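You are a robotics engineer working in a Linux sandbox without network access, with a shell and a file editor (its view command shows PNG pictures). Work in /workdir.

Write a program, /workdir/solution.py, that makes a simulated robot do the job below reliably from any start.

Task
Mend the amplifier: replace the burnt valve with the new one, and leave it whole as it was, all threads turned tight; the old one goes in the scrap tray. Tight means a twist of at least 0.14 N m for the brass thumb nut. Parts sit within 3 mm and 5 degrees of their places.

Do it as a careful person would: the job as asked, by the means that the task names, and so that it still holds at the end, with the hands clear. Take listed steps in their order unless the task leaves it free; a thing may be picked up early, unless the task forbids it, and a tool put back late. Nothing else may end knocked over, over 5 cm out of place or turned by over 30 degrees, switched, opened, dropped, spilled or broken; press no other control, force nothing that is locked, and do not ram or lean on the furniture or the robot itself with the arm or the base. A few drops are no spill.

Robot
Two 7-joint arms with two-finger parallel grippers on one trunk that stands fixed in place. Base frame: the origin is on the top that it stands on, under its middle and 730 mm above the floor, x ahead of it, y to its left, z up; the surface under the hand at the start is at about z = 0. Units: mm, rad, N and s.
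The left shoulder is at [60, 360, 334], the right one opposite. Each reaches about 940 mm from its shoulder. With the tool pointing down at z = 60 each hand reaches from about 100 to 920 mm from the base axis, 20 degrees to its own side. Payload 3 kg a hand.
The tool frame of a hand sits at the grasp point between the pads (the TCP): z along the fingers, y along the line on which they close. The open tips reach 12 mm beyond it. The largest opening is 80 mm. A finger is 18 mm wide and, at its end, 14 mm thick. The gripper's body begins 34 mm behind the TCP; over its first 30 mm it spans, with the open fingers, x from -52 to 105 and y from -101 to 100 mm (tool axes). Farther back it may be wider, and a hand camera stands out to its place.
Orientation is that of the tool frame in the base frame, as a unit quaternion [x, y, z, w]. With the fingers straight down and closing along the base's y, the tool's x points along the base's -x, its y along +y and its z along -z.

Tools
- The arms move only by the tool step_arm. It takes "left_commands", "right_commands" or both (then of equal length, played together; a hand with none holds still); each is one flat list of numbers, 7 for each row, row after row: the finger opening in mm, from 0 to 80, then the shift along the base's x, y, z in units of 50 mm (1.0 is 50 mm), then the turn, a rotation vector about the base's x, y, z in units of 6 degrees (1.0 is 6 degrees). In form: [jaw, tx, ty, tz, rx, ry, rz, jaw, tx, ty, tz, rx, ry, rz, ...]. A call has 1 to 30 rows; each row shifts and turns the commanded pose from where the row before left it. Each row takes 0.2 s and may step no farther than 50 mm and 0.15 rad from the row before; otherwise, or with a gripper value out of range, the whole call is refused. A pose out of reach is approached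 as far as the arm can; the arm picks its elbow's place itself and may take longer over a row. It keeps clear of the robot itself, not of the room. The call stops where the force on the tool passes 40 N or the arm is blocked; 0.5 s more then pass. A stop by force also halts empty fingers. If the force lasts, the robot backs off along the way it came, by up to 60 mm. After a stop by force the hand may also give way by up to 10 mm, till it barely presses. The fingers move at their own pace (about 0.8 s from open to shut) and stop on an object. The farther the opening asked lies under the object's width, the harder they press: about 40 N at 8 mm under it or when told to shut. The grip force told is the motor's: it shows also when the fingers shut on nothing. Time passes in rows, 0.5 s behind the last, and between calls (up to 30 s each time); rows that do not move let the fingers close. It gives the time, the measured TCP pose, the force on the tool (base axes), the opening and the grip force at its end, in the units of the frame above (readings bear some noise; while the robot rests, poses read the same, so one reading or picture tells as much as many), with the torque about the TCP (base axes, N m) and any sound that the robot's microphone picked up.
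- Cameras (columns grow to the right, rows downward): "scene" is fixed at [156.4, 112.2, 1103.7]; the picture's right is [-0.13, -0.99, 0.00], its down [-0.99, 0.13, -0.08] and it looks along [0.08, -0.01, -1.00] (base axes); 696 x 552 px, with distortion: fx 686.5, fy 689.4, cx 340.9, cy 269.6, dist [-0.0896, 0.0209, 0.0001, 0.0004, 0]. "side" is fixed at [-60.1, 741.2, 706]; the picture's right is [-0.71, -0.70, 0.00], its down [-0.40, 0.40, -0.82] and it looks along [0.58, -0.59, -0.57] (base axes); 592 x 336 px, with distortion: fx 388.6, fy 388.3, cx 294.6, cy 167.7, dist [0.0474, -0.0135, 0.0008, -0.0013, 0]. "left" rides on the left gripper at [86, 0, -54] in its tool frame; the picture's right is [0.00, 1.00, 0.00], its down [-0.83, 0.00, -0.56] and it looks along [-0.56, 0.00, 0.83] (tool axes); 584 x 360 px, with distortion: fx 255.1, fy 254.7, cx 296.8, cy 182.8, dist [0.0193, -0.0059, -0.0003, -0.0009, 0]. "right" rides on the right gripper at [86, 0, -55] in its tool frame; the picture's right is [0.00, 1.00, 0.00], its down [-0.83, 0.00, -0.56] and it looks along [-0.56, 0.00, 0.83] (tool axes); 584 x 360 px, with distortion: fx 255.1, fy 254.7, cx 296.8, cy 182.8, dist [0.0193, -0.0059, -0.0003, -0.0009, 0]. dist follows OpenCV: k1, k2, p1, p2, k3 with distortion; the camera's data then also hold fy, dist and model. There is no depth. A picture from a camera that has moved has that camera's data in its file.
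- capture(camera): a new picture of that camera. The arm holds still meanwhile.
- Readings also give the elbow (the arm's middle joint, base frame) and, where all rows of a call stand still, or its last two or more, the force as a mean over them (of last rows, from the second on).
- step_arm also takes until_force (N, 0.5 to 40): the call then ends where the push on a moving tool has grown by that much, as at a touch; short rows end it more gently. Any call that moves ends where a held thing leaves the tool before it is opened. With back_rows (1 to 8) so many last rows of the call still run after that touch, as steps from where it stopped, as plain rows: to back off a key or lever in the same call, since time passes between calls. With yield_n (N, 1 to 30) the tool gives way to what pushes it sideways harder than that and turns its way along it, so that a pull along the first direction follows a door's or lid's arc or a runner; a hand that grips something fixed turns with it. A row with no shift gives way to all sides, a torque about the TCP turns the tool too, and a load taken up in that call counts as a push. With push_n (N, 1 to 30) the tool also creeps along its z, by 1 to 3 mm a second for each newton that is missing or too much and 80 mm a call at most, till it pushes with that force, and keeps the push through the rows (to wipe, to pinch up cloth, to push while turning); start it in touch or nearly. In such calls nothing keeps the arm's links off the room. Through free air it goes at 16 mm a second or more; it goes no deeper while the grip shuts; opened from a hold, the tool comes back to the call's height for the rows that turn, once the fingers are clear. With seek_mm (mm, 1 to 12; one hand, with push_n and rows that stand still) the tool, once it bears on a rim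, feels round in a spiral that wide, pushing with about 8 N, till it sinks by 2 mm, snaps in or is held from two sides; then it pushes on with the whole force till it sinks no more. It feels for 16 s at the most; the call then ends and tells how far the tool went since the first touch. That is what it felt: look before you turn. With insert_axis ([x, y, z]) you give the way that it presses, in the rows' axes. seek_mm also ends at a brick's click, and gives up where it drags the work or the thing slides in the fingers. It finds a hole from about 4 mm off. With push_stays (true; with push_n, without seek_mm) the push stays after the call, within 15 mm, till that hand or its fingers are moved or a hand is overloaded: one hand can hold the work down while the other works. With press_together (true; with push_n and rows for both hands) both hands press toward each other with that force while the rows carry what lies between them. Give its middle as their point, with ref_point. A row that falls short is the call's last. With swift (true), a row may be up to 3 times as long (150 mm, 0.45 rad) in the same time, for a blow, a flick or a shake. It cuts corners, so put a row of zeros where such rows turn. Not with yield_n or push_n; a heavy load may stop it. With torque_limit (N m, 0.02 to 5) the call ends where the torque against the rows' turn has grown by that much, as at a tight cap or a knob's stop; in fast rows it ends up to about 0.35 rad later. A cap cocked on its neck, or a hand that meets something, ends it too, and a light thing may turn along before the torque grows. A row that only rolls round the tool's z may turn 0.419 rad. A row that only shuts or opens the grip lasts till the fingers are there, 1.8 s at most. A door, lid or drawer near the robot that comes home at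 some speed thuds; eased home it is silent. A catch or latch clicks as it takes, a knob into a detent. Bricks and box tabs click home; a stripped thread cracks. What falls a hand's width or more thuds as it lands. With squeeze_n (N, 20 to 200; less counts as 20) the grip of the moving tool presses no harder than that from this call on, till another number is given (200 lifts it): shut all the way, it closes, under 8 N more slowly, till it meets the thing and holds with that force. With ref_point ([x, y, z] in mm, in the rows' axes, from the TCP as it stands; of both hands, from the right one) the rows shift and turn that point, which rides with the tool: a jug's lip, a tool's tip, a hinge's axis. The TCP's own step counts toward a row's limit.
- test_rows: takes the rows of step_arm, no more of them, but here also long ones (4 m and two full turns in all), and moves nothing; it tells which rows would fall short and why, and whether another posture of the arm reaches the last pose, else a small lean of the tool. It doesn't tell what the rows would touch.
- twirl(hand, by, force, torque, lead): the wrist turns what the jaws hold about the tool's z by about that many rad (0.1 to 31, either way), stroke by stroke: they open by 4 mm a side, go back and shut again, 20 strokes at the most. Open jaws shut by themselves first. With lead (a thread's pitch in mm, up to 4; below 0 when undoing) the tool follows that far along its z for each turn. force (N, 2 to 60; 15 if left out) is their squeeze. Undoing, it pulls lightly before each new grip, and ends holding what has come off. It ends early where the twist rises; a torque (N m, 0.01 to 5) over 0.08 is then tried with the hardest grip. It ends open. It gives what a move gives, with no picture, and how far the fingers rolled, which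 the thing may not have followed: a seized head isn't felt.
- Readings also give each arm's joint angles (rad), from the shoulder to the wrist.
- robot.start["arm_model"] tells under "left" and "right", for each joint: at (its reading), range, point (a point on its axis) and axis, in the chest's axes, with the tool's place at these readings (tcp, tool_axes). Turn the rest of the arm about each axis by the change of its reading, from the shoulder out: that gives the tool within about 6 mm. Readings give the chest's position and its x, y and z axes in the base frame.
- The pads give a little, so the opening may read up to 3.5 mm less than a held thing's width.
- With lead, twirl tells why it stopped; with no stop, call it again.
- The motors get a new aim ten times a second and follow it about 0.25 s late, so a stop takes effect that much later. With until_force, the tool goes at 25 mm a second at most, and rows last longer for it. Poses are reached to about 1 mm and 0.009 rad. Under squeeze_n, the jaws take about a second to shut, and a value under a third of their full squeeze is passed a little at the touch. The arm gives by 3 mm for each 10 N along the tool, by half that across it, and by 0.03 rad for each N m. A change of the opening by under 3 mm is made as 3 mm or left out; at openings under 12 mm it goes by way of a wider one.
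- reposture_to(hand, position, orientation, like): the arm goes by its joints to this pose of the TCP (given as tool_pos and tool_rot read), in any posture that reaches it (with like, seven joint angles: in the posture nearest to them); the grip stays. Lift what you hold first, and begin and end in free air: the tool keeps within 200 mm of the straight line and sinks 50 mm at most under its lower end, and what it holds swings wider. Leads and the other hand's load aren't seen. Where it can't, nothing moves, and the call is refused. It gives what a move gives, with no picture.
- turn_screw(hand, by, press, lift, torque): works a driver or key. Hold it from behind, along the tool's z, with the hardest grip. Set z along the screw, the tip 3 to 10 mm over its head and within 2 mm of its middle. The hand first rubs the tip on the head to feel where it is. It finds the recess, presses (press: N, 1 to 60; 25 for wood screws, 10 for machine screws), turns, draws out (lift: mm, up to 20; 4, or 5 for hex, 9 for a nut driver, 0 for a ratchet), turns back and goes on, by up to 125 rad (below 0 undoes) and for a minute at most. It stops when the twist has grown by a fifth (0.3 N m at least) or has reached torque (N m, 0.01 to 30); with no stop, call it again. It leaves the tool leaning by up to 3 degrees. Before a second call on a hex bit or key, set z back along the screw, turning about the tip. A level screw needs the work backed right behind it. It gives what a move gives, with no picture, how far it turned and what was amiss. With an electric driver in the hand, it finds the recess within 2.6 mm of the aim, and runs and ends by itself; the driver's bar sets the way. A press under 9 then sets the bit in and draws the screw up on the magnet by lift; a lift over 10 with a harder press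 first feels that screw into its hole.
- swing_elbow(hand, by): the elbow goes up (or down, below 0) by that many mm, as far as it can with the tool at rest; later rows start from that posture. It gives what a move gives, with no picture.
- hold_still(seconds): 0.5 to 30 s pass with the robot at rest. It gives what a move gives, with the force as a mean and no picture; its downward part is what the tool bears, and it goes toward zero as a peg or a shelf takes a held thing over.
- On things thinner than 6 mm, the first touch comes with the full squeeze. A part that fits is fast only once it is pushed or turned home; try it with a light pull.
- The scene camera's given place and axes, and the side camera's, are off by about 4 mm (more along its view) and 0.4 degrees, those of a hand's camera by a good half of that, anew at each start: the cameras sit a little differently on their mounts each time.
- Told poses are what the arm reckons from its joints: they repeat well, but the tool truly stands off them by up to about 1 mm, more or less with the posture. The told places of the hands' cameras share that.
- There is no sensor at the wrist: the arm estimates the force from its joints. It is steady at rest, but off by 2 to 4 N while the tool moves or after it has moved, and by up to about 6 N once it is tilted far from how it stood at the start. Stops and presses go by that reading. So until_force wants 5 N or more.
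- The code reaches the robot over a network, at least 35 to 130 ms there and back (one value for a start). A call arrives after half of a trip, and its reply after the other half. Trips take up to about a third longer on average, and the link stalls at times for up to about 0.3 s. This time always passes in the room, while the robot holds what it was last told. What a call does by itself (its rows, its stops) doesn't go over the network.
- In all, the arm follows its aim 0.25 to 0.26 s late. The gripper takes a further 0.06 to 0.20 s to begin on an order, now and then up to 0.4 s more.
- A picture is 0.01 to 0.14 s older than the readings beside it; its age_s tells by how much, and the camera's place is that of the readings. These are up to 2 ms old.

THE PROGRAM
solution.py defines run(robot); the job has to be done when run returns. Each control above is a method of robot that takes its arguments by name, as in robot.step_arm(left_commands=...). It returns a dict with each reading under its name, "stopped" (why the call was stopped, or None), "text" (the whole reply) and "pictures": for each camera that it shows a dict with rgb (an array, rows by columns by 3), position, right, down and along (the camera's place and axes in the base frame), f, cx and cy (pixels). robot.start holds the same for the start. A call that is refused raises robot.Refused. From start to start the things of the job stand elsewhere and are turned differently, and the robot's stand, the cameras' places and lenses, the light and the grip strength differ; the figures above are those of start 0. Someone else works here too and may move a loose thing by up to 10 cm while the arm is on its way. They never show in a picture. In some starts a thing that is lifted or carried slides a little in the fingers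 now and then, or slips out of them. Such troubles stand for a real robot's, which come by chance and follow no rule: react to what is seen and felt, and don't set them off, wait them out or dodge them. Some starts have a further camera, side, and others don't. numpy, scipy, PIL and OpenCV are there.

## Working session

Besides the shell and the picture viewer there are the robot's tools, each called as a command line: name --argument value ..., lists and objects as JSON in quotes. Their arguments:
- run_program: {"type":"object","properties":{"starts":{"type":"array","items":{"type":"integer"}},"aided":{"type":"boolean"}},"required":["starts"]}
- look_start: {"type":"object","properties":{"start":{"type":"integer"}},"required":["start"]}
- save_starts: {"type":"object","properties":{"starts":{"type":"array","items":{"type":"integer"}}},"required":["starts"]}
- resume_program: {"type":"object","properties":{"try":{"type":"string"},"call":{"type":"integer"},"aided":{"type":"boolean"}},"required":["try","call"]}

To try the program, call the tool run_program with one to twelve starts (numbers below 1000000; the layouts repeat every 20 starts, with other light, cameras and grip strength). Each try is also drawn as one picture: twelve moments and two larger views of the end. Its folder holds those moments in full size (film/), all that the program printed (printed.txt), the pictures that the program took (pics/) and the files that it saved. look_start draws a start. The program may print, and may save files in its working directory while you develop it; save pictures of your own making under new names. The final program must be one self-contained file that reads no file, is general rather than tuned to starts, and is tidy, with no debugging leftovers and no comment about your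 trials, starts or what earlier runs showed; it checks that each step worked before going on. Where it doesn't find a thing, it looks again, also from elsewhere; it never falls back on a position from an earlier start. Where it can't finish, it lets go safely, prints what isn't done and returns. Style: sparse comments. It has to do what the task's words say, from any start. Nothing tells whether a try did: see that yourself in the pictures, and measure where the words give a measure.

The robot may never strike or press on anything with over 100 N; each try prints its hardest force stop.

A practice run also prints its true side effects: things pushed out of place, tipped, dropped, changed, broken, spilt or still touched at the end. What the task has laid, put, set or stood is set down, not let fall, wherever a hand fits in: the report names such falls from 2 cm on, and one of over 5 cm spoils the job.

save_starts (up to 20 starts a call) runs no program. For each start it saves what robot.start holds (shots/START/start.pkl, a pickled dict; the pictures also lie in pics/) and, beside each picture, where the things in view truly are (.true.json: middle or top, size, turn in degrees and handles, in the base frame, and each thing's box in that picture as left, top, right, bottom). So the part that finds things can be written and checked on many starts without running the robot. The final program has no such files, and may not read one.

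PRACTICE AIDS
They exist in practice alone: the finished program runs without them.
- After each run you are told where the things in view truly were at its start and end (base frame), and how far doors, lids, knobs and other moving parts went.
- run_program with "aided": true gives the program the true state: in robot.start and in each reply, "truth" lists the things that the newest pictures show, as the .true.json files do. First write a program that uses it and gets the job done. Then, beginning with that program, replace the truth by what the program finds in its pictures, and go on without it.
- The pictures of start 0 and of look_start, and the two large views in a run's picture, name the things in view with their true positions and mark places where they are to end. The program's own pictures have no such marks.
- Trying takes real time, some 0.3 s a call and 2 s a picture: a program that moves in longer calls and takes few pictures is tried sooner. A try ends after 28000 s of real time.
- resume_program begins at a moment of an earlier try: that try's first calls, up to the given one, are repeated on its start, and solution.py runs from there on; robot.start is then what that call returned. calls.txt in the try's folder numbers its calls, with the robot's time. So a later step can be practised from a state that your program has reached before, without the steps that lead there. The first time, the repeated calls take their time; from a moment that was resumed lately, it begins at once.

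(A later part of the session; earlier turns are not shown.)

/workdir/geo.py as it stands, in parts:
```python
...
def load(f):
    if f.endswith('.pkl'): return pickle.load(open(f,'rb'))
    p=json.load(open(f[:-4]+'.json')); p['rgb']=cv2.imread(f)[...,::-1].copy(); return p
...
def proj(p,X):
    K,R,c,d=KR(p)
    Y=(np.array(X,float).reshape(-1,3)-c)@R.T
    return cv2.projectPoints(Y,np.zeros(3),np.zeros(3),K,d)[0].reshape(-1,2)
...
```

View /workdir/v/m.png

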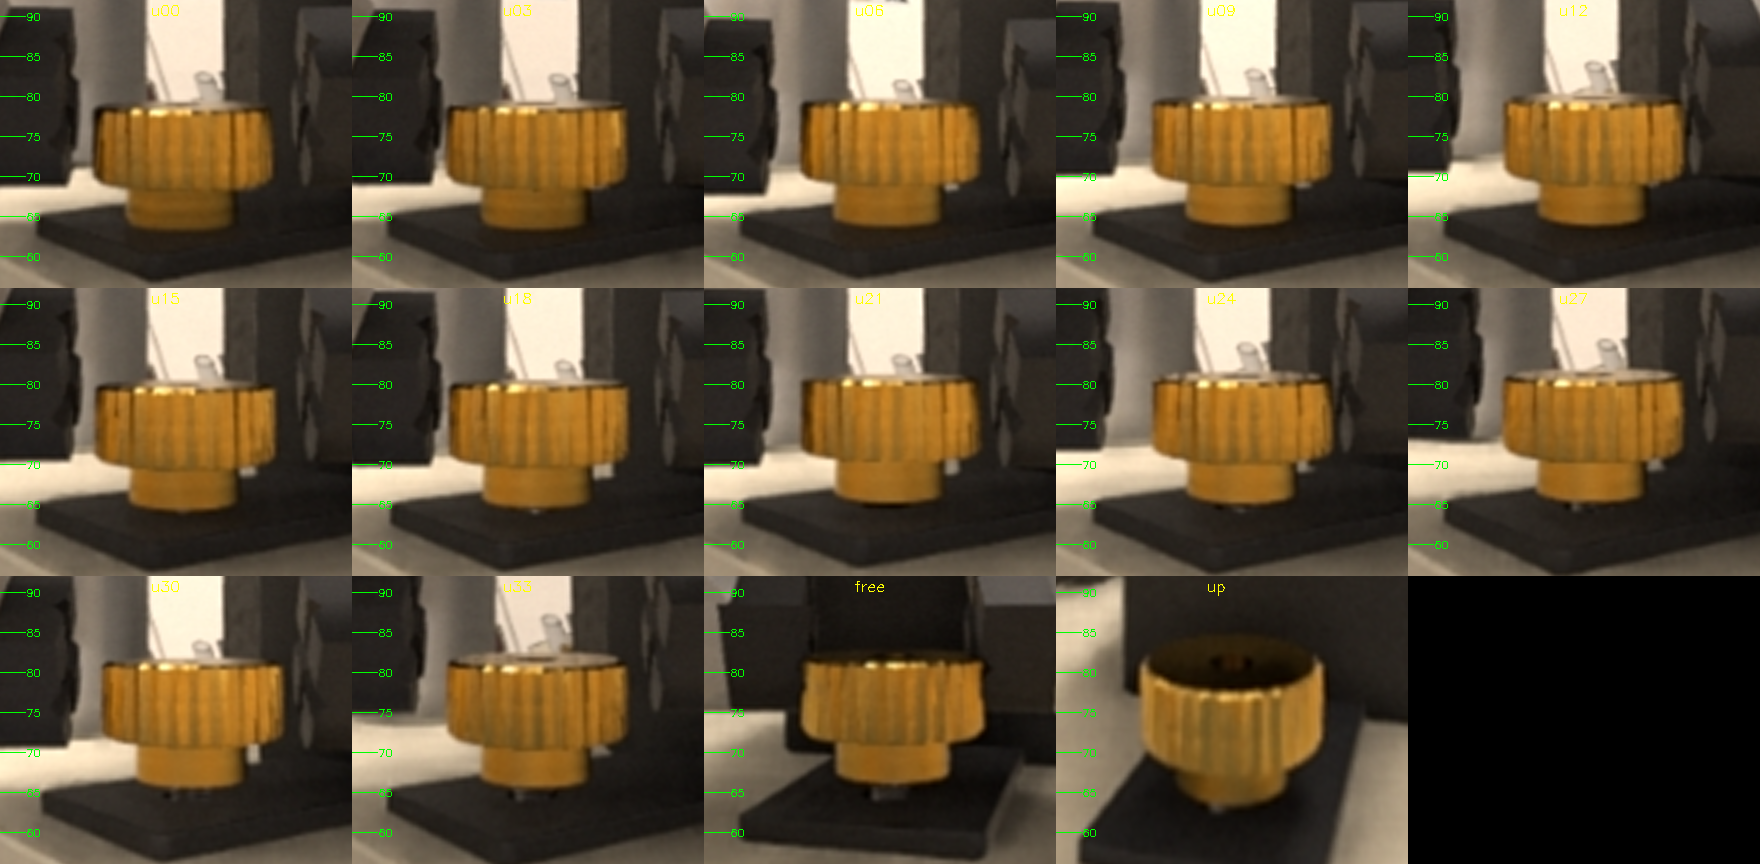

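```bash
cd /workdir; cat > lib0.py <<'EOF'
import numpy as np, cv2, pickle
from scipy.spatial.transform import Rotation as Rot
np.set_printoptions(precision=2, suppress=True, linewidth=220)
DOWN = np.diag([-1.0, 1.0, -1.0])
Z = np.array([0,0,1.])
def rz(d): return Rot.from_euler('z', d, degrees=True).as_matrix()
def ry(d): return Rot.from_euler('y', d, degrees=True).as_matrix()
def rx(d): return Rot.from_euler('x', d, degrees=True).as_matrix()
def lean(psi, t): return rz(psi-180)@ry(-t)@DOWN
def truth(robot, name):
    return [t for t in robot.start['truth'] if t['name']==name and 'centre' in t]
class Arm:
    def __init__(s, robot, side, st):
        s.r, s.side, s.st = robot, side, st
        s.jaw = 0.0 if s.get('grip_force')>5 else min(80,s.get('opening'))
        s.sync()
    def sync(s): s.p, s.Rc = s.pos, s.R
    def get(s, k): return s.st['last'][s.side+'_'+k]
    @property
    def pos(s): return np.array(s.get('tool_pos'), float)
    @property
    def R(s): return Rot.from_quat(s.get('tool_rot')).as_matrix()
    def call(s, name, **kw):
        o = getattr(s.r, name)(**kw)
        s.st['last'] = {**s.st['last'], **o}
        return o
    def log(s, tag, o):
        extra=[l for l in o['text'].split('\n') if not l.startswith(('left_','right_','chest','time_s','left joints','right joints'))]
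        print('%.1f'%o['time_s'], s.side[0], tag, 'cmd', s.p, 'at', s.pos, 'rerr %.2f'%np.degrees(Rot.from_matrix(s.Rc@s.R.T).magnitude()), 'F', s.get('force'), 'T', s.get('torque'), 'op', s.get('opening'), s.get('grip_force'), 'j', np.array(s.get('joint angles')), extra if extra else '')
    def path(s, pts, tag='path', **kw):
        for i in range(0, len(pts), 30):
            rows=[]; line=[(s.p,s.Rc)]
            for jaw,p,R in pts[i:i+30]:
                rows+=[jaw,*((p-s.p)/50),*(Rot.from_matrix(R@s.Rc.T).as_rotvec()/np.radians(6))]
                s.p,s.Rc,s.jaw=np.array(p,float),R,jaw; line.append((s.p,R))
            o=s.call('step_arm', **{s.side+'_commands':[float(x) for x in rows]}, **kw)
            if o['stopped']:
                if "row's line" in o['stopped']:
                    k=int(o['stopped'].split('row ')[1].split()[0].strip(':'))
                    (a,Ra),(b,Rb)=line[k-1],line[k]; d=b-a
                    if np.linalg.norm(d)>1e-6: s.p=a+d*((s.pos-a)@d)/(d@d)
                    else: s.p=a
                    s.Rc=Rb if np.allclose(Ra,Rb) else s.R
                else: s.sync()
                break
        s.log(tag,o)
        return o
    def line(s, p, R, jaw, step=40, ang=0.13, p0=None, R0=None):
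        p0=s.p if p0 is None else p0; R0=s.Rc if R0 is None else R0
        d=np.asarray(p,float)-p0; w=Rot.from_matrix(R@R0.T).as_rotvec()
        n=int(max(1,np.ceil(np.linalg.norm(d)/step),np.ceil(np.linalg.norm(w)/ang)))
        return [(jaw,p0+d*k/n,Rot.from_rotvec(w*k/n).as_matrix()@R0) for k in range(1,n+1)]
    def move(s, p=None, R=None, jaw=None, step=40, ang=0.13, **kw):
        return s.path(s.line(s.p if p is None else p, s.Rc if R is None else R, s.jaw if jaw is None else jaw, step, ang), 'move', **kw)
    def by(s, d, **kw): return s.move(s.p+d, **kw)
    def grip(s, jaw, **kw): return s.path([(jaw,s.p,s.Rc)], 'grip', **kw)
    def still(s, n=3, **kw): return s.path([(s.jaw,s.p,s.Rc)]*n, 'still', **kw)
    def shot(s, name=None, cam=None):
        cam = cam or s.side
        o = s.call('capture', camera=cam)
        p = o['pictures'][cam]
        if name:
            cv2.imwrite(name+'.png', p['rgb'][..., ::-1])
            pickle.dump({**p, 'tcp': s.pos, 'R': s.R, 'truth': o.get('truth')}, open(name+'.pkl', 'wb'))
        return p
    def look(s, target, dist, R, **kw):
        along = R@np.array([-0.562,0,0.827])
        cam = np.asarray(target,float)-dist*along
        return s.move(cam-R@np.array([86,0,-54.5]), R, **kw)
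def now(st,name):
    return [t for t in st['last']['truth'] if t['name']==name and 'centre' in t]
EOF
cat > body.py <<'EOF'
def run(robot):
    st = {'last': dict(robot.start)}
    L, Rr = Arm(robot,'left',st), Arm(robot,'right',st)
    c = np.array(truth(robot,'valve cage')[0]['centre'])
    arm, other, s = L,Rr,-1
    other.move([400,s*580,400], DOWN)
    nut = np.array([c[0]+.3,c[1]+s*124,80.])
    arm.move([400,c[1],330], DOWN)
    arm.move(nut+[0,0,220], lean(235,30))
    arm.move(nut+[0,s*20,110], lean(235,30), jaw=32)
    arm.move(nut+[0,0,30], lean(235,30), step=20)
    arm.move(nut, lean(225,30), step=10)
    arm.grip(0, squeeze_n=40)
    arm.move(nut, lean(245,30), ang=.05)
    arm.grip(26)
    R=arm.Rc; v=R[:,1]; u=np.cross(v,Z)
    def state(k):
        arm.shot('u%02d'%k); print('NUT',[(t['centre'],t['yaw']) for t in now(st,'brass thumb nut')])
    state(0)
    # single passes, to see the roll and the forces
    for k,pen in enumerate((0.5,1.0,1.5,2.0)):
        side=(arm.get('opening')-21)/2+pen
        for sg in (1,-1):
            d=-sg*v
            tang=np.cross(Z,sg*v)
            arm.move(nut+2*u*0-tang*6)
            arm.move(nut-tang*6+d*side)
            arm.move(nut+tang*6+d*side,step=4)
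            state(1+k*2+(sg<0))
        arm.move(nut)
EOF
cat lib0.py body.py > solution.py
```

```text
(no output)
```

run_program --starts '[0]' --aided true

```text
start 0: the program ran to its end; ended at 42 s after 46 calls; force stops 0; side effects: none; picture: runs/005_start0/film.png
truly, at the start (base frame, mm): valve cage middle [352.0, 125.0, 117.0], turned -90.0 degrees; new valve middle [389.0, 397.0, 25.0], turned -123.0 degrees; output valve middle [352.0, 125.0, 93.0], turned -90.0 degrees; rectifier valve middle [352.0, 69.0, 90.0], turned -90.0 degrees; valve shield middle [352.0, 181.0, 98.0], turned -90.0 degrees; brass thumb nut middle [352.0, 249.0, 70.0], turned -90.0 degrees; brass thumb nut middle [352.0, 1.0, 70.0], turned -90.0 degrees; scrap tray top [439.0, -165.0, 14.0], turned -90.0 degrees; leaflet middle [604.0, 125.0, 143.0], turned -90.0 degrees; scrap tray middle [439.0, -165.0, 24.0], turned -90.0 degrees; amplifier chassis middle [385.0, 125.0, 66.0], turned -90.0 degrees
truly, at the end (base frame, mm): valve cage middle [352.0, 125.0, 117.0], turned -90.0 degrees; new valve middle [389.0, 397.0, 25.0], turned -123.0 degrees; output valve middle [352.0, 125.0, 93.0], turned -90.0 degrees; rectifier valve middle [352.0, 69.0, 90.0], turned -90.0 degrees; valve shield middle [352.0, 181.0, 98.0], turned -90.0 degrees; brass thumb nut middle [352.0, 249.0, 70.0], turned -90.0 degrees; brass thumb nut middle [352.0, 1.0, 71.0], turned 155.0 degrees; scrap tray top [439.0, -165.0, 14.0], turned -90.0 degrees; amplifier chassis middle [385.0, 125.0, 66.0], turned -90.0 degrees; blue job board middle [440.0, 125.0, 13.0], turned -90.0 degrees; scrap tray middle [439.0, -165.0, 24.0], turned -90.0 degrees; leaflet middle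 [604.0, 125.0, 143.0], turned -90.0 degrees
.81] 
30.6 l move cmd [358.46   4.75  80.  ] at [357.4   5.   80.2] rerr 0.35 F [-5.9, 1.2, 0.9] T [-0.01, -0.35, -0.03] op 26.2 1.1 j [-0.92 -0.91  2.    2.29  0.55  0.86  1.8 ] 
31.7 l move cmd [353.39  -6.13  80.  ] at [352.3  -5.6  80. ] rerr 0.35 F [-1.9, 2.8, 1.2] T [-0.04, 0.2, 0.23] op 26.5 1.0 j [-0.92 -0.92  2.01  2.27  0.54  0.88  1.82] 
NUT [([352.0, 249.0, 70.0], -90.0), ([352.0, 1.0, 70.0], 66.0)]
32.6 l move cmd [349.76  -4.44  80.  ] at [349.2  -5.2  81.2] rerr 0.24 F [-0.2, -0.3, -0.2] T [0.11, 0.1, 0.23] op 26.0 0.1 j [-0.91 -0.92  2.    2.28  0.55  0.88  1.82] 
33.3 l move cmd [346.14  -2.75  80.  ] at [347.4  -3.6  80.9] rerr 0.21 F [6.0, -4.2, -2.0] T [0.28, 0.12, 0.3] op 26.7 3.1 j [-0.9  -0.91  2.    2.29  0.55  0.87  1.82] 
34.5 l move cmd [351.21   8.13  80.  ] at [351.9   6.5  81.1] rerr 0.27 F [1.9, -6.9, 0.6] T [0.19, -0.27, 0.07] op 26.7 2.0 j [-0.9  -0.91  2.    2.31  0.55  0.85  1.8 ] 
NUT [([352.0, 249.0, 70.0], -90.0), ([352.0, 1.0, 70.0], 96.0)]
35.4 l move cmd [352.3   1.   80. ] at [352.1   1.2  80.1] rerr 0.37 F [-1.9, 0.3, 1.4] T [-0.09, -0.01, -0.06] op 26.0 0.1 j [-0.91 -0.92  2.    2.29  0.55  0.87  1.81] 
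36.1 l move cmd [354.84   6.44  80.  ] at [354.3   6.   80.3] rerr 0.27 F [-2.0, -0.3, 0.3] T [-0.08, -0.19, 0.07] op 26.0 0.0 j [-0.91 -0.91  2.    2.3   0.55  0.86  1.8 ] 
36.9 l move cmd [358.91   4.54  80.  ] at [357.3   5.4  80.2] rerr 0.46 F [-6.1, 2.1, 1.5] T [-0.08, -0.08, 0.01] op 26.5 2.6 j [-0.92 -0.92  2.    2.29  0.55  0.86  1.8 ] 
38.0 l move cmd [353.84  -6.34  80.  ] at [352.8  -5.1  79.9] rerr 0.50 F [-4.9, 4.0, -0.6] T [0.04, 0.15, 0.02] op 26.7 2.6 j [-0.92 -0.92  2.    2.27  0.55  0.89  1.81] 
NUT [([352.0, 249.0, 70.0], -90.0), ([352.0, 1.0, 70.0], 125.0)]
39.0 l move cmd [349.76  -4.44  80.  ] at [349.1  -4.1  80.3] rerr 0.27 F [0.4, -1.3, 0.4] T [0.21, 0.12, 0.24] op 26.0 0.0 j [-0.91 -0.92  2.    2.28  0.55  0.88  1.82] 
39.8 l move cmd [345.69  -2.54  80.  ] at [347.   -3.4  80.5] rerr 0.26 F [7.6, -5.2, -1.6] T [0.28, 0.04, 0.19] op 27.1 3.3 j [-0.91 -0.9   2.01  2.29  0.53  0.87  1.83] 
41.0 l move cmd [350.76   8.34  80.  ] at [351.5   5.7  81.3] rerr 0.27 F [3.7, -5.9, 1.8] T [-0.07, -0.25, 0.16] op 26.9 4.1 j [-0.91 -0.9   2.    2.31  0.54  0.85  1.82] 
NUT [([352.0, 249.0, 70.0], -90.0), ([352.0, 1.0, 71.0], 156.0)]
41.9 l move cmd [352.3   1.   80. ] at [351.    0.9  80.1] rerr 0.37 F [-1.7, 2.1, 1.2] T [-0.24, -0.04, 0.07] op 26.0 0.1 j [-0.92 -0.9   2.    2.29  0.53  0.86  1.82]
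```

```bash
cd /workdir; cat > last.sh <<'EOF'
d=$(ls -d runs/* | tail -${1:-1} | head -1); echo $d; sed -E 's/ j \[[^]]*\]//; s/ +/ /g' $d/printed.txt | cut -c1-${2:-200}
EOF
sh last.sh | head -32
```

```text
runs/005_start0
3.3 r move cmd [ 400. -580. 400.] at [ 400.5 -580.5 400.3] rerr 0.11 F [0.5, 1.4, 0.1] T [-0.01, -0.01, 0.06] op 80.0 0.1 
5.7 l move cmd [400. 125. 330.] at [399. 124.6 329.8] rerr 0.26 F [0.9, 0.1, -2.2] T [-0.02, 0.21, 0.0] op 80.0 0.0 
8.1 l move cmd [352.3 1. 300. ] at [352.1 0.5 301. ] rerr 0.28 F [-1.5, -0.3, 1.5] T [0.03, -0.03, -0.04] op 80.0 0.0 
9.2 l move cmd [352.3 -19. 190. ] at [351.7 -19.5 190.4] rerr 0.49 F [-3.0, -0.9, 3.7] T [0.09, -0.14, 0.16] op 31.9 0.1 
10.8 l move cmd [352.3 1. 110. ] at [352.3 1.1 110.4] rerr 0.28 F [-0.2, -0.1, 0.2] T [-0.1, -0.05, 0.24] op 31.9 0.0 
12.0 l move cmd [352.3 1. 80. ] at [351.7 0.9 80. ] rerr 0.23 F [-1.0, -0.5, 2.6] T [0.07, 0.14, 0.27] op 31.9 0.0 
12.9 l grip cmd [352.3 1. 80. ] at [352. 0.1 81.3] rerr 0.21 F [0.7, -2.0, 1.4] T [0.11, -0.01, 0.13] op 21.0 39.6 
14.9 l move cmd [352.3 1. 80. ] at [352.1 0.1 81.3] rerr 0.33 F [0.5, -2.4, 2.8] T [0.02, -0.05, -0.06] op 21.0 40.2 
16.3 l grip cmd [352.3 1. 80. ] at [352.1 0.1 81.3] rerr 0.33 F [-2.4, -0.6, -0.1] T [0.01, -0.11, -0.08] op 26.0 0.0 
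NUT [([352.0, 249.0, 70.0], -90.0), ([352.0, 1.0, 70.0], -70.0)]
17.1 l move cmd [354.84 6.44 80. ] at [354. 6.6 80.4] rerr 0.32 F [-2.3, -2.1, 1.2] T [0.19, -0.27, 0.08] op 26.0 0.1 
17.9 l move cmd [357.55 5.17 80. ] at [356.6 5. 80.6] rerr 0.32 F [-2.2, -1.4, 0.8] T [0.11, -0.16, 0.11] op 26.0 0.3 
19.1 l move cmd [352.48 -5.71 80. ] at [351.8 -6. 80.2] rerr 0.31 F [-1.9, 0.1, 0.5] T [0.17, 0.0, 0.08] op 26.0 0.7 
NUT [([352.0, 249.0, 70.0], -90.0), ([352.0, 1.0, 70.0], -47.0)]
19.9 l move cmd [349.76 -4.44 80. ] at [349.9 -4.6 80.3] rerr 0.33 F [0.8, -1.1, 0.3] T [0.27, 0.06, 0.17] op 26.0 0.1 
20.7 l move cmd [347.05 -3.17 80. ] at [347.7 -3.7 81. ] rerr 0.33 F [3.3, -2.4, 2.9] T [0.18, 0.0, 0.09] op 26.5 2.2 
21.9 l move cmd [352.12 7.71 80. ] at [351.9 5.7 81.3] rerr 0.10 F [-0.7, -4.9, 0.5] T [0.29, -0.31, -0.01] op 26.5 1.4 
NUT [([352.0, 249.0, 70.0], -90.0), ([352.0, 1.0, 70.0], -20.0)]
22.7 l move cmd [352.3 1. 80. ] at [351.5 0.6 79.9] rerr 0.34 F [-2.2, 0.8, 0.4] T [0.06, -0.08, 0.05] op 26.0 0.0 
23.5 l move cmd [354.84 6.44 80. ] at [354.2 5.8 80.1] rerr 0.27 F [-1.9, 0.4, 0.1] T [-0.05, -0.14, 0.07] op 26.0 0.1 
24.2 l move cmd [358.01 4.96 80. ] at [356.7 4.9 80.1] rerr 0.41 F [-4.2, 2.2, 1.9] T [-0.12, -0.09, 0.03] op 26.2 1.3 
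25.4 l move cmd [352.94 -5.92 80. ] at [352.2 -5.5 80.1] rerr 0.37 F [-1.4, 1.4, 1.6] T [0.02, 0.24, 0.18] op 26.2 0.9 
NUT [([352.0, 249.0, 70.0], -90.0), ([352.0, 1.0, 70.0], 4.0)]
26.2 l move cmd [349.76 -4.44 80. ] at [349.2 -5.1 80.3] rerr 0.24 F [0.3, -1.5, 1.9] T [0.15, 0.16, 0.27] op 26.0 0.1 
27.0 l move cmd [346.59 -2.96 80. ] at [347.4 -3.6 80.1] rerr 0.21 F [6.2, -4.4, 1.3] T [0.05, 0.15, 0.16] op 26.9 3.5 
28.2 l move cmd [351.66 7.92 80. ] at [352.3 6.7 81.1] rerr 0.10 F [1.3, -6.5, 0.4] T [0.23, -0.3, 0.13] op 26.5 1.7 
NUT [([352.0, 249.0, 70.0], -90.0), ([352.0, 1.0, 70.0], 36.0)]
29.0 l move cmd [352.3 1. 80. ] at [352.1 0.6 80.7] rerr 0.27 F [-2.3, -0.4, 1.0] T [-0.06, -0.14, 0.05] op 26.0 0.0 
29.8 l move cmd [354.84 6.44 80. ] at [354. 5.8 80.6] rerr 0.27 F [-3.3, -1.4, 1.4] T [-0.04, -0.38, -0.01] op 26.0 0.1 
30.6 l move cmd [358.46 4.75 80. ] at [357.4 5. 80.2] rerr 0.35 F [-5.9, 1.2, 0.9] T [-0.01, -0.35, -0.03] op 26.2 1.1 
31.7 l move cmd [353.39 -6.13 80. ] at [352.3 -5.6 80. ] rerr 0.35 F [-1.9, 2.8, 1.2] T [-0.04, 0.2, 0.23] op 26.5 1.0 
```

```bash
cd /workdir; python3 -c "
import cv2,numpy as np
ims=[]
for f in ['runs/002_start0/leaf1.png','shots/4/pics/000_left.png','shots/3/pics/000_right.png']:
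    im=cv2.imread(f); a=np.hstack([im[245:345,125:215],im[245:345,380:470]])
    a=(255*(a/255.)**0.5).astype(np.uint8); ims.append(cv2.resize(a,None,fx=5,fy=5,interpolation=cv2.INTER_CUBIC))
im=cv2.imread('runs/005_start0/u00.png'); a=im[245:345,205:385];a=(255*(a/255.)**0.5).astype(np.uint8); ims.append(cv2.resize(a,None,fx=5,fy=5,interpolation=cv2.INTER_CUBIC))
cv2.imwrite('v/m.png',np.vstack([np.hstack(ims[:2]),np.hstack(ims[2:])]))
"
```

```text
(no output)
```

View /workdir/v/m.png

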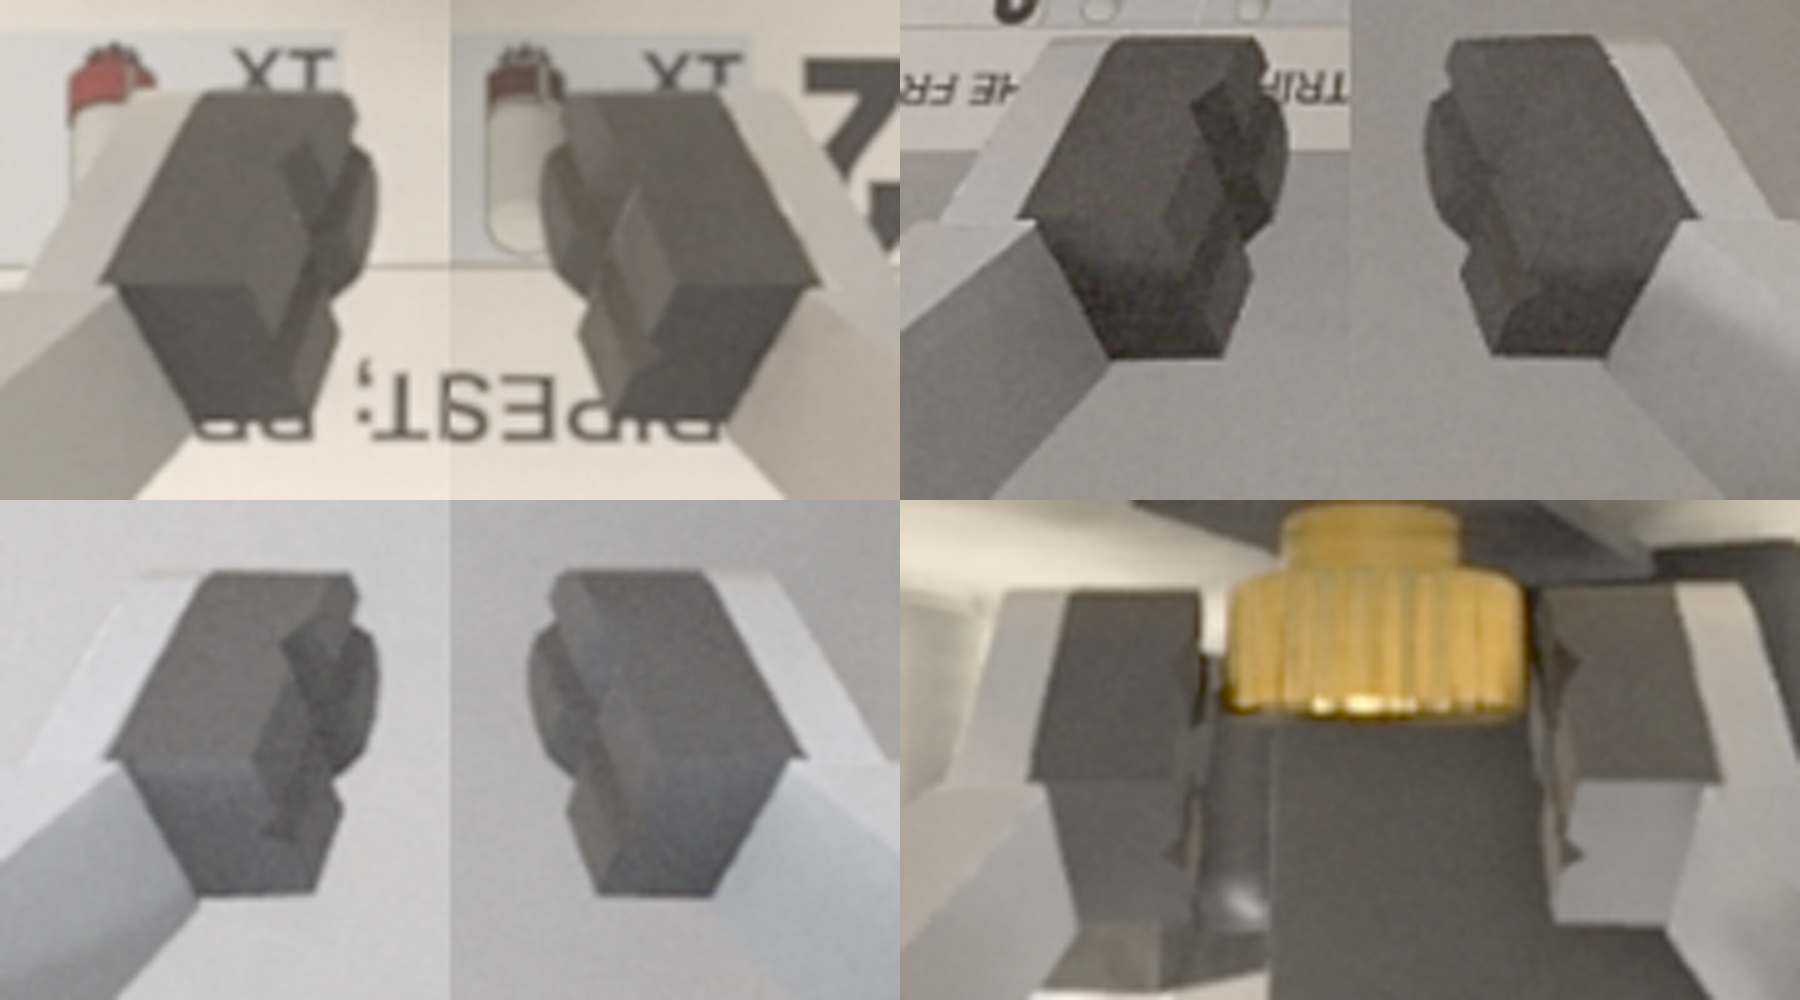

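```bash
cd /workdir; cat > body.py <<'EOF'
def run(robot):
    st = {'last': dict(robot.start)}
    L, Rr = Arm(robot,'left',st), Arm(robot,'right',st)
    arm=L
    nut = np.array([352.3,1,80.])
    R=lean(245,30); v=R[:,1]; u=np.cross(v,Z)
    def yaw():
        arm.shot(); t=now(st,'brass thumb nut')[1]; return t['yaw'],t['centre'],now(st,'valve cage')[0]['centre']
    arm.move(nut,R,jaw=32)
    arm.grip(23.5)
    y=yaw()[0]
    for A,B,n,off,dz in [(6,3.5,3,0,0),(8,3.5,3,0,0),(8,3.5,2,0,0),(8,3.5,5,0,0),(8,3.5,3,2.5,0),(8,3.5,3,-2.5,0),(10,3.5,3,0,0),(8,2.5,3,0,0),(8,4.5,3,0,0),(8,3.5,3,0,-1.5),(8,3.5,1,0,0)]:
        pts=[]; c=nut+off*u+dz*Z
        for cyc in range(2):
            for sg in (1,-1):
                d=-sg*v; tang=np.cross(Z,sg*v)
                for k in range(n+1):
                    pts.append((23.5,c+tang*A*(2*k/n-1)+d*B,R))
        pts.append((23.5,pts[-1][1]-d*B,R))
        arm.move(c-np.cross(Z,v)*A)
        arm.path(pts)
        y2,cc,cg=yaw(); print('VAR',A,B,n,off,dz,'turn',(y2-y)%360,'per s',round((y2-y)%360/(len(pts)*.2)),cc,cg,u); y=y2
EOF
cat lib0.py body.py > solution.py
```

```text
(no output)
```

resume_program --try "005_start0" --call 46 --aided true

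```text
start 0: the program ran to its end; ended at 96 s after 36 calls; force stops 0; side effects: valve cage is still touched; picture: runs/006_start0/film.png
truly, at the start (base frame, mm): valve cage middle [352.0, 125.0, 117.0], turned -90.0 degrees; new valve middle [389.0, 397.0, 25.0], turned -123.0 degrees; output valve middle [352.0, 125.0, 93.0], turned -90.0 degrees; rectifier valve middle [352.0, 69.0, 90.0], turned -90.0 degrees; valve shield middle [352.0, 181.0, 98.0], turned -90.0 degrees; brass thumb nut middle [352.0, 249.0, 70.0], turned -90.0 degrees; brass thumb nut middle [352.0, 1.0, 70.0], turned -90.0 degrees; scrap tray top [439.0, -165.0, 14.0], turned -90.0 degrees; leaflet middle [604.0, 125.0, 143.0], turned -90.0 degrees; scrap tray middle [439.0, -165.0, 24.0], turned -90.0 degrees; amplifier chassis middle [385.0, 125.0, 66.0], turned -90.0 degrees
truly, at the end (base frame, mm): valve cage middle [353.0, 125.0, 117.0], turned -90.0 degrees; new valve middle [389.0, 397.0, 25.0], turned -123.0 degrees; output valve middle [353.0, 125.0, 93.0], turned -90.0 degrees; rectifier valve middle [353.0, 69.0, 90.0], turned -90.0 degrees; valve shield middle [353.0, 181.0, 98.0], turned -90.0 degrees; brass thumb nut middle [353.0, 249.0, 70.0], turned -90.0 degrees; brass thumb nut middle [353.0, 1.0, 74.0], turned -26.0 degrees; scrap tray top [439.0, -165.0, 14.0], turned -90.0 degrees; amplifier chassis middle [386.0, 125.0, 66.0], turned -90.0 degrees; blue job board middle [440.0, 125.0, 13.0], turned -90.0 degrees; scrap tray middle [439.0, -165.0, 24.0], turned -90.0 degrees; leaflet middle [604.0, 125.0, 143.0], turned -90.0 degrees
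.8 ] 
73.4 l path cmd [354.62   5.98  80.  ] at [356.    5.5  80.4] rerr 0.33 F [-2.7, -2.3, 1.1] T [0.09, -0.1, 0.12] op 24.1 0.1 j [-0.92 -0.9   2.    2.31  0.54  0.84  1.8 ] 
VAR 8 3.5 3 -2.5 0 turn 175.0 per s 51 [352.0, 1.0, 72.0] [353.0, 125.0, 117.0] [ 0.42  0.91 -0.  ]
74.2 l move cmd [356.53  10.06  80.  ] at [357.1   8.3  80.2] rerr 0.36 F [-4.8, -7.1, 0.6] T [0.4, -0.33, 0.2] op 23.9 0.0 j [-0.92 -0.9   2.    2.31  0.54  0.84  1.8 ] 
78.2 l path cmd [356.53  10.06  80.  ] at [356.8   8.2  81. ] rerr 0.35 F [-4.3, -6.0, 1.5] T [0.33, -0.33, 0.16] op 23.9 0.1 j [-0.91 -0.91  2.    2.31  0.55  0.84  1.8 ] 
VAR 10 3.5 3 0 0 turn 202.0 per s 59 [353.0, 1.0, 73.0] [353.0, 125.0, 117.0] [ 0.42  0.91 -0.  ]
79.0 l move cmd [355.68   8.25  80.  ] at [356.9   7.4  80.6] rerr 0.31 F [-2.9, -3.5, 1.4] T [0.11, -0.19, 0.09] op 23.9 0.0 j [-0.92 -0.91  2.    2.31  0.55  0.84  1.79] 
83.0 l path cmd [355.68   8.25  80.  ] at [356.6   7.5  80.3] rerr 0.31 F [-6.6, -3.7, 0.6] T [0.16, -0.57, -0.02] op 23.9 0.2 j [-0.92 -0.9   2.    2.31  0.54  0.84  1.8 ] 
VAR 8 2.5 3 0 0 turn 94.0 per s 28 [353.0, 1.0, 73.0] [353.0, 125.0, 117.0] [ 0.42  0.91 -0.  ]
83.8 l move cmd [355.68   8.25  80.  ] at [356.7   7.6  80.3] rerr 0.31 F [-6.5, -3.8, 0.6] T [0.18, -0.58, -0.02] op 23.9 0.0 j [-0.92 -0.9   2.    2.31  0.54  0.84  1.8 ] 
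87.8 l path cmd [355.68   8.25  80.  ] at [357.1   7.1  80.5] rerr 0.36 F [-5.7, -1.0, 0.6] T [0.07, -0.23, -0.07] op 24.1 0.7 j [-0.92 -0.9   2.    2.31  0.55  0.84  1.79] 
VAR 8 4.5 3 0 0 turn 163.0 per s 48 [353.0, 1.0, 73.0] [353.0, 125.0, 117.0] [ 0.42  0.91 -0.  ]
88.6 l move cmd [355.68   8.25  78.5 ] at [357.    7.3  79.6] rerr 0.29 F [-3.2, -1.3, 0.5] T [0.14, -0.15, -0.05] op 23.9 0.3 j [-0.92 -0.91  2.    2.31  0.55  0.84  1.79] 
92.6 l path cmd [355.68   8.25  78.5 ] at [356.7   7.5  79.2] rerr 0.31 F [-4.1, -3.0, -1.1] T [0.21, -0.21, 0.08] op 23.9 0.1 j [-0.92 -0.9   2.    2.31  0.54  0.84  1.8 ] 
VAR 8 3.5 3 0 -1.5 turn 182.0 per s 54 [353.0, 1.0, 74.0] [353.0, 125.0, 117.0] [ 0.42  0.91 -0.  ]
93.4 l move cmd [355.68   8.25  80.  ] at [357.1   7.3  79.7] rerr 0.29 F [-4.0, -1.5, -2.3] T [0.11, -0.09, 0.04] op 24.1 1.2 j [-0.92 -0.9   2.    2.31  0.54  0.84  1.8 ] 
95.8 l path cmd [355.68   8.25  80.  ] at [357.3   7.6  80.6] rerr 0.31 F [-3.0, -3.8, 1.7] T [0.21, -0.17, 0.11] op 23.9 0.0 j [-0.92 -0.91  2.    2.31  0.55  0.84  1.79] 
VAR 8 3.5 1 0 0 turn 172.0 per s 96 [353.0, 1.0, 74.0] [353.0, 125.0, 117.0] [ 0.42  0.91 -0.  ]
```

```bash
cd /workdir; sh last.sh | grep VAR
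```

```text
VAR 6 3.5 3 0 0 turn 97.0 per s 29 [352.0, 1.0, 71.0] [352.0, 125.0, 117.0] [ 0.42 0.91 -0. ]
VAR 8 3.5 3 0 0 turn 164.0 per s 48 [352.0, 1.0, 71.0] [352.0, 125.0, 117.0] [ 0.42 0.91 -0. ]
VAR 8 3.5 2 0 0 turn 162.0 per s 62 [352.0, 1.0, 71.0] [352.0, 125.0, 117.0] [ 0.42 0.91 -0. ]
VAR 8 3.5 5 0 0 turn 90.0 per s 18 [352.0, 1.0, 72.0] [353.0, 125.0, 117.0] [ 0.42 0.91 -0. ]
VAR 8 3.5 3 2.5 0 turn 118.0 per s 35 [352.0, 1.0, 72.0] [353.0, 125.0, 117.0] [ 0.42 0.91 -0. ]
VAR 8 3.5 3 -2.5 0 turn 175.0 per s 51 [352.0, 1.0, 72.0] [353.0, 125.0, 117.0] [ 0.42 0.91 -0. ]
VAR 10 3.5 3 0 0 turn 202.0 per s 59 [353.0, 1.0, 73.0] [353.0, 125.0, 117.0] [ 0.42 0.91 -0. ]
VAR 8 2.5 3 0 0 turn 94.0 per s 28 [353.0, 1.0, 73.0] [353.0, 125.0, 117.0] [ 0.42 0.91 -0. ]
VAR 8 4.5 3 0 0 turn 163.0 per s 48 [353.0, 1.0, 73.0] [353.0, 125.0, 117.0] [ 0.42 0.91 -0. ]
VAR 8 3.5 3 0 -1.5 turn 182.0 per s 54 [353.0, 1.0, 74.0] [353.0, 125.0, 117.0] [ 0.42 0.91 -0. ]
VAR 8 3.5 1 0 0 turn 172.0 per s 96 [353.0, 1.0, 74.0] [353.0, 125.0, 117.0] [ 0.42 0.91 -0. ]
```

```bash
cd /workdir; cat > body.py <<'EOF'
def run(robot):
    st = {'last': dict(robot.start)}
    L, Rr = Arm(robot,'left',st), Arm(robot,'right',st)
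    arm=L
    nut = np.array([352.8,1,82.5])
    R=lean(250,30); v=R[:,1]; u=np.cross(v,Z)
    def yaw(name=None):
        arm.shot(name); t=now(st,'brass thumb nut')[1]; return t['yaw'],t['centre'],t['tilt'],now(st,'valve cage')[0]['centre']
    arm.move(nut,R,jaw=32)
    y=yaw()[0]; tot=1864
    for it in range(24):
        arm.grip(24)
        A,B,n=7,3.7,1
        pts=[]; c=nut-2*u
        for cyc in range(2):
            for sg in (1,-1):
                d=-sg*v; tang=np.cross(Z,sg*v)
                for k in range(n+1):
                    pts.append((24,c+tang*A*(2*k/n-1)+d*B,R))
        pts.append((24,pts[-1][1]-d*B,R))
        arm.path([(24,c-np.cross(Z,v)*A,R)]+pts+[(24,nut,R)])
        y2,cc,tl,cg=yaw('u%02d'%it); tot+=(y2-y)%360; print('VAR',it,'turn',(y2-y)%360,tot,cc,tl,cg); y=y2
        nut[2]=80+tot/360*0.8-1
        arm.grip(0,squeeze_n=25)
        z0=arm.pos[2]
        arm.by(Z*3)
        if arm.pos[2]-z0>2:
            print('FREE'); arm.shot('free'); arm.by(Z*5); arm.shot('free2'); arm.by(Z*15); arm.shot('free3'); break
        arm.move(nut)
EOF
cat lib0.py body.py > solution.py
```

```text
(no output)
```

resume_program --try "006_start0" --call 82 --aided true

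```text
start 0: the program ran to its end; ended at 114 s after 18 calls; force stops 0; side effects: cage nut is still touched; picture: runs/007_start0/film.png
truly, at the start (base frame, mm): valve cage middle [352.0, 125.0, 117.0], turned -90.0 degrees; new valve middle [389.0, 397.0, 25.0], turned -123.0 degrees; output valve middle [352.0, 125.0, 93.0], turned -90.0 degrees; rectifier valve middle [352.0, 69.0, 90.0], turned -90.0 degrees; valve shield middle [352.0, 181.0, 98.0], turned -90.0 degrees; brass thumb nut middle [352.0, 249.0, 70.0], turned -90.0 degrees; brass thumb nut middle [352.0, 1.0, 70.0], turned -90.0 degrees; scrap tray top [439.0, -165.0, 14.0], turned -90.0 degrees; leaflet middle [604.0, 125.0, 143.0], turned -90.0 degrees; scrap tray middle [439.0, -165.0, 24.0], turned -90.0 degrees; amplifier chassis middle [385.0, 125.0, 66.0], turned -90.0 degrees
truly, at the end (base frame, mm): valve cage middle [353.0, 125.0, 117.0], turned -90.0 degrees; new valve middle [389.0, 397.0, 25.0], turned -123.0 degrees; output valve middle [353.0, 125.0, 93.0], turned -90.0 degrees; rectifier valve middle [353.0, 69.0, 90.0], turned -90.0 degrees; valve shield middle [353.0, 181.0, 98.0], turned -90.0 degrees; brass thumb nut middle [353.0, 249.0, 70.0], turned -90.0 degrees; brass thumb nut middle [353.0, 0.0, 98.0], turned -23.0 degrees; scrap tray top [439.0, -165.0, 14.0], turned -90.0 degrees; amplifier chassis middle [386.0, 125.0, 66.0], turned -90.0 degrees; blue job board middle [440.0, 125.0, 13.0], turned -90.0 degrees; scrap tray middle [439.0, -165.0, 24.0], turned -90.0 degrees; leaflet middle [604.0, 125.0, 143.0], turned -90.0 degrees
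97.1 l move cmd [352.8   1.   82.5] at [352.5   1.7  82.5] rerr 0.42 F [-0.8, 0.0, 1.4] T [-0.02, 0.12, 0.11] op 31.9 0.0 j [-0.92 -0.93  1.99  2.27  0.58  0.93  1.85] 
98.2 l grip cmd [352.8   1.   82.5] at [352.5   1.   82.4] rerr 0.42 F [-0.7, -0.6, 1.2] T [0.04, 0.08, 0.12] op 23.9 0.0 j [-0.92 -0.93  1.99  2.26  0.58  0.93  1.85] 
101.0 l path cmd [352.8   1.   82.5] at [353.3   0.9  82.8] rerr 0.42 F [-1.5, -0.9, -0.8] T [0.18, -0.06, 0.1] op 23.9 0.2 j [-0.92 -0.93  1.99  2.26  0.58  0.93  1.85] 
VAR 0 turn 161.0 2025.0 [353.0, 1.0, 74.0] 0 [353.0, 125.0, 117.0]
102.2 l grip cmd [352.8   1.   82.5] at [353.    1.2  82.7] rerr 0.42 F [-1.8, -0.9, -0.4] T [0.16, -0.07, 0.1] op 21.0 23.3 j [-0.92 -0.93  1.99  2.26  0.58  0.93  1.85] 
103.0 l move cmd [352.8   1.   85.5] at [353.    1.3  82.8] rerr 0.42 F [0.0, -3.3, -10.0] T [0.16, -0.1, 0.12] op 21.0 23.0 j [-0.92 -0.93  1.99  2.26  0.58  0.93  1.85] 
104.5 l move cmd [352.8   1.   83.5] at [353.    1.3  82.7] rerr 0.42 F [-1.5, -3.0, -3.8] T [0.15, -0.09, 0.12] op 21.0 22.5 j [-0.92 -0.93  1.99  2.26  0.58  0.93  1.85] 
106.9 l grip cmd [352.8   1.   83.5] at [352.8   1.5  81.4] rerr 0.42 F [-1.4, -0.5, 0.6] T [0.05, -0.03, 0.18] op 23.9 0.1 j [-0.93 -0.93  1.99  2.26  0.58  0.93  1.85] 
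109.7 l path cmd [352.8   1.   83.5] at [352.9   1.1  83.4] rerr 0.42 F [-1.1, -0.4, 2.1] T [-0.11, 0.04, 0.21] op 23.9 0.0 j [-0.92 -0.93  1.98  2.26  0.58  0.94  1.85] 
VAR 1 turn 201.0 2226.0 [352.0, 1.0, 75.0] 0 [353.0, 125.0, 117.0]
110.9 l grip cmd [352.8   1.   83.5] at [352.9   1.2  83.4] rerr 0.42 F [-1.2, -0.3, 2.4] T [-0.11, 0.05, 0.22] op 21.0 23.8 j [-0.92 -0.93  1.98  2.26  0.58  0.94  1.85] 
111.7 l move cmd [352.8   1.   86.5] at [353.1   1.   86.3] rerr 0.42 F [-0.9, -0.5, -0.7] T [0.08, -0.04, 0.11] op 21.0 23.4 j [-0.91 -0.93  1.97  2.26  0.58  0.94  1.85] 
FREE
112.6 l move cmd [352.8   1.   91.5] at [353.1   1.2  91.9] rerr 0.42 F [-1.9, -0.4, -1.3] T [0.13, -0.14, 0.04] op 21.0 23.7 j [-0.9  -0.93  1.96  2.27  0.57  0.95  1.85] 
113.5 l move cmd [352.8   1.  106.5] at [352.7   0.5 106.1] rerr 0.42 F [-0.9, -1.1, 0.6] T [0.16, 0.0, 0.06] op 21.0 23.3 j [-0.88 -0.91  1.92  2.27  0.55  0.97  1.85]
```

```bash
cd /workdir; sh last.sh | grep -E "VAR|FREE"; tail -2 runs/006_start0/calls.txt
```

```text
VAR 0 turn 161.0 2025.0 [353.0, 1.0, 74.0] 0 [353.0, 125.0, 117.0]
VAR 1 turn 201.0 2226.0 [352.0, 1.0, 75.0] 0 [353.0, 125.0, 117.0]
FREE
81 95.8 s step_arm
82 95.8 s capture
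```

```bash
cd /workdir; cat > side.py <<'EOF'
from geo import *
import sys
def sideview(p,c,half=22,z0=56,z1=92,res=8):
    r=np.array(p['right']); r[2]=0; r/=np.linalg.norm(r)
    a=np.arange(-half,half,1/res); z=np.arange(z1,z0,-1/res)
    X=np.array([c[0],c[1],0])+a[None,:,None]*r+z[:,None,None]*np.array([0,0,1.])
    uv=proj(p,X).reshape(len(z),len(a),2).astype(np.float32)
    im=cv2.remap(p['rgb'],uv[...,0],uv[...,1],cv2.INTER_CUBIC)[...,::-1].copy()
    for zz in range(int(z0//5*5+5),int(z1),5):
        y=int((z1-zz)*res); cv2.line(im,(0,y),(15,y),(0,255,0),1); cv2.putText(im,str(zz),(16,y+4),0,.35,(0,255,0))
    cv2.line(im,(half*res,0),(half*res,10),(0,255,0),1)
    return im
def sheet(ims,cols,out='v/m.png'):
    h=max(i.shape[0] for i in ims);w=max(i.shape[1] for i in ims)
    ims=[cv2.copyMakeBorder(i,0,h-i.shape[0],0,w-i.shape[1],0) for i in ims]
    while len(ims)%cols: ims.append(ims[0]*0)
    cv2.imwrite(out,np.vstack([np.hstack(ims[i:i+cols]) for i in range(0,len(ims),cols)]))
EOF
python3 -c "
from side import *
sheet([sideview(load('runs/007_start0/%s.pkl'%f),[352.8,1],z1=110) for f in ['u00','u01','free','free2','free3']],5)
"
cat > body.py <<'EOF'
def run(robot):
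    st = {'last': dict(robot.start)}
    L, Rr = Arm(robot,'left',st), Arm(robot,'right',st)
    arm=L
    nut = np.array([352.9,1.1,83.4])
    R=lean(250,30); v=R[:,1]; u=np.cross(v,Z)
    def yaw(name=None):
        arm.shot(name); t=now(st,'brass thumb nut')[1]; print('  NUT',t['yaw'],t['centre'],t['tilt'],now(st,'valve cage')[0]['centre']); return t['yaw']
    arm.move(nut+Z*12,R)
    arm.move(nut-Z*4,until_force=5,step=4)
    yaw('a')
    arm.move(nut-Z*1.5)
    arm.move(R=lean(222,30),ang=.08); yaw('b')
    arm.move(nut+Z*3); yaw('c')
    arm.move(nut-Z*1)
    for k in range(3):
        arm.grip(30)
        arm.move(nut,lean(252,30)); arm.grip(0)
        arm.move(nut-Z*1.5)
        arm.move(R=lean(222,30),ang=.08); yaw()
        arm.move(nut+Z*3); yaw()
        arm.move(nut-Z*1)
    arm.grip(30); arm.move(nut,R)
    arm.grip(24)
    y=yaw(); tot=120
    for it in range(7):
        A,B,n=7,3.7,1
        pts=[]; c=nut-2*u
        for cyc in range(4):
            for sg in (1,-1):
                d=-sg*v; tang=-np.cross(Z,sg*v)
                for k in range(n+1):
                    pts.append((24,c+tang*A*(2*k/n-1)+d*B,R))
        pts.append((24,pts[-1][1]-d*B,R))
        arm.path([(24,c+np.cross(Z,v)*A,R)]+pts+[(24,nut,R)])
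        y2=yaw('u%02d'%it); print('VAR',it,'turn',(y-y2)%360); y=y2
        nut[2]=max(80,nut[2]-.7)
    for k,sq in enumerate((20,20,30)):
        arm.grip(30)
        arm.move(nut,lean(250,30)); arm.still(4); arm.grip(0,squeeze_n=sq); arm.still(4)
        for a in (247,244,241,238,232,226):
            arm.move(R=lean(a,30),ang=.03); arm.still(3); yaw()
        arm.grip(30); arm.still(4)
EOF
cat lib0.py body.py > solution.py
```

```text
(no output)
```

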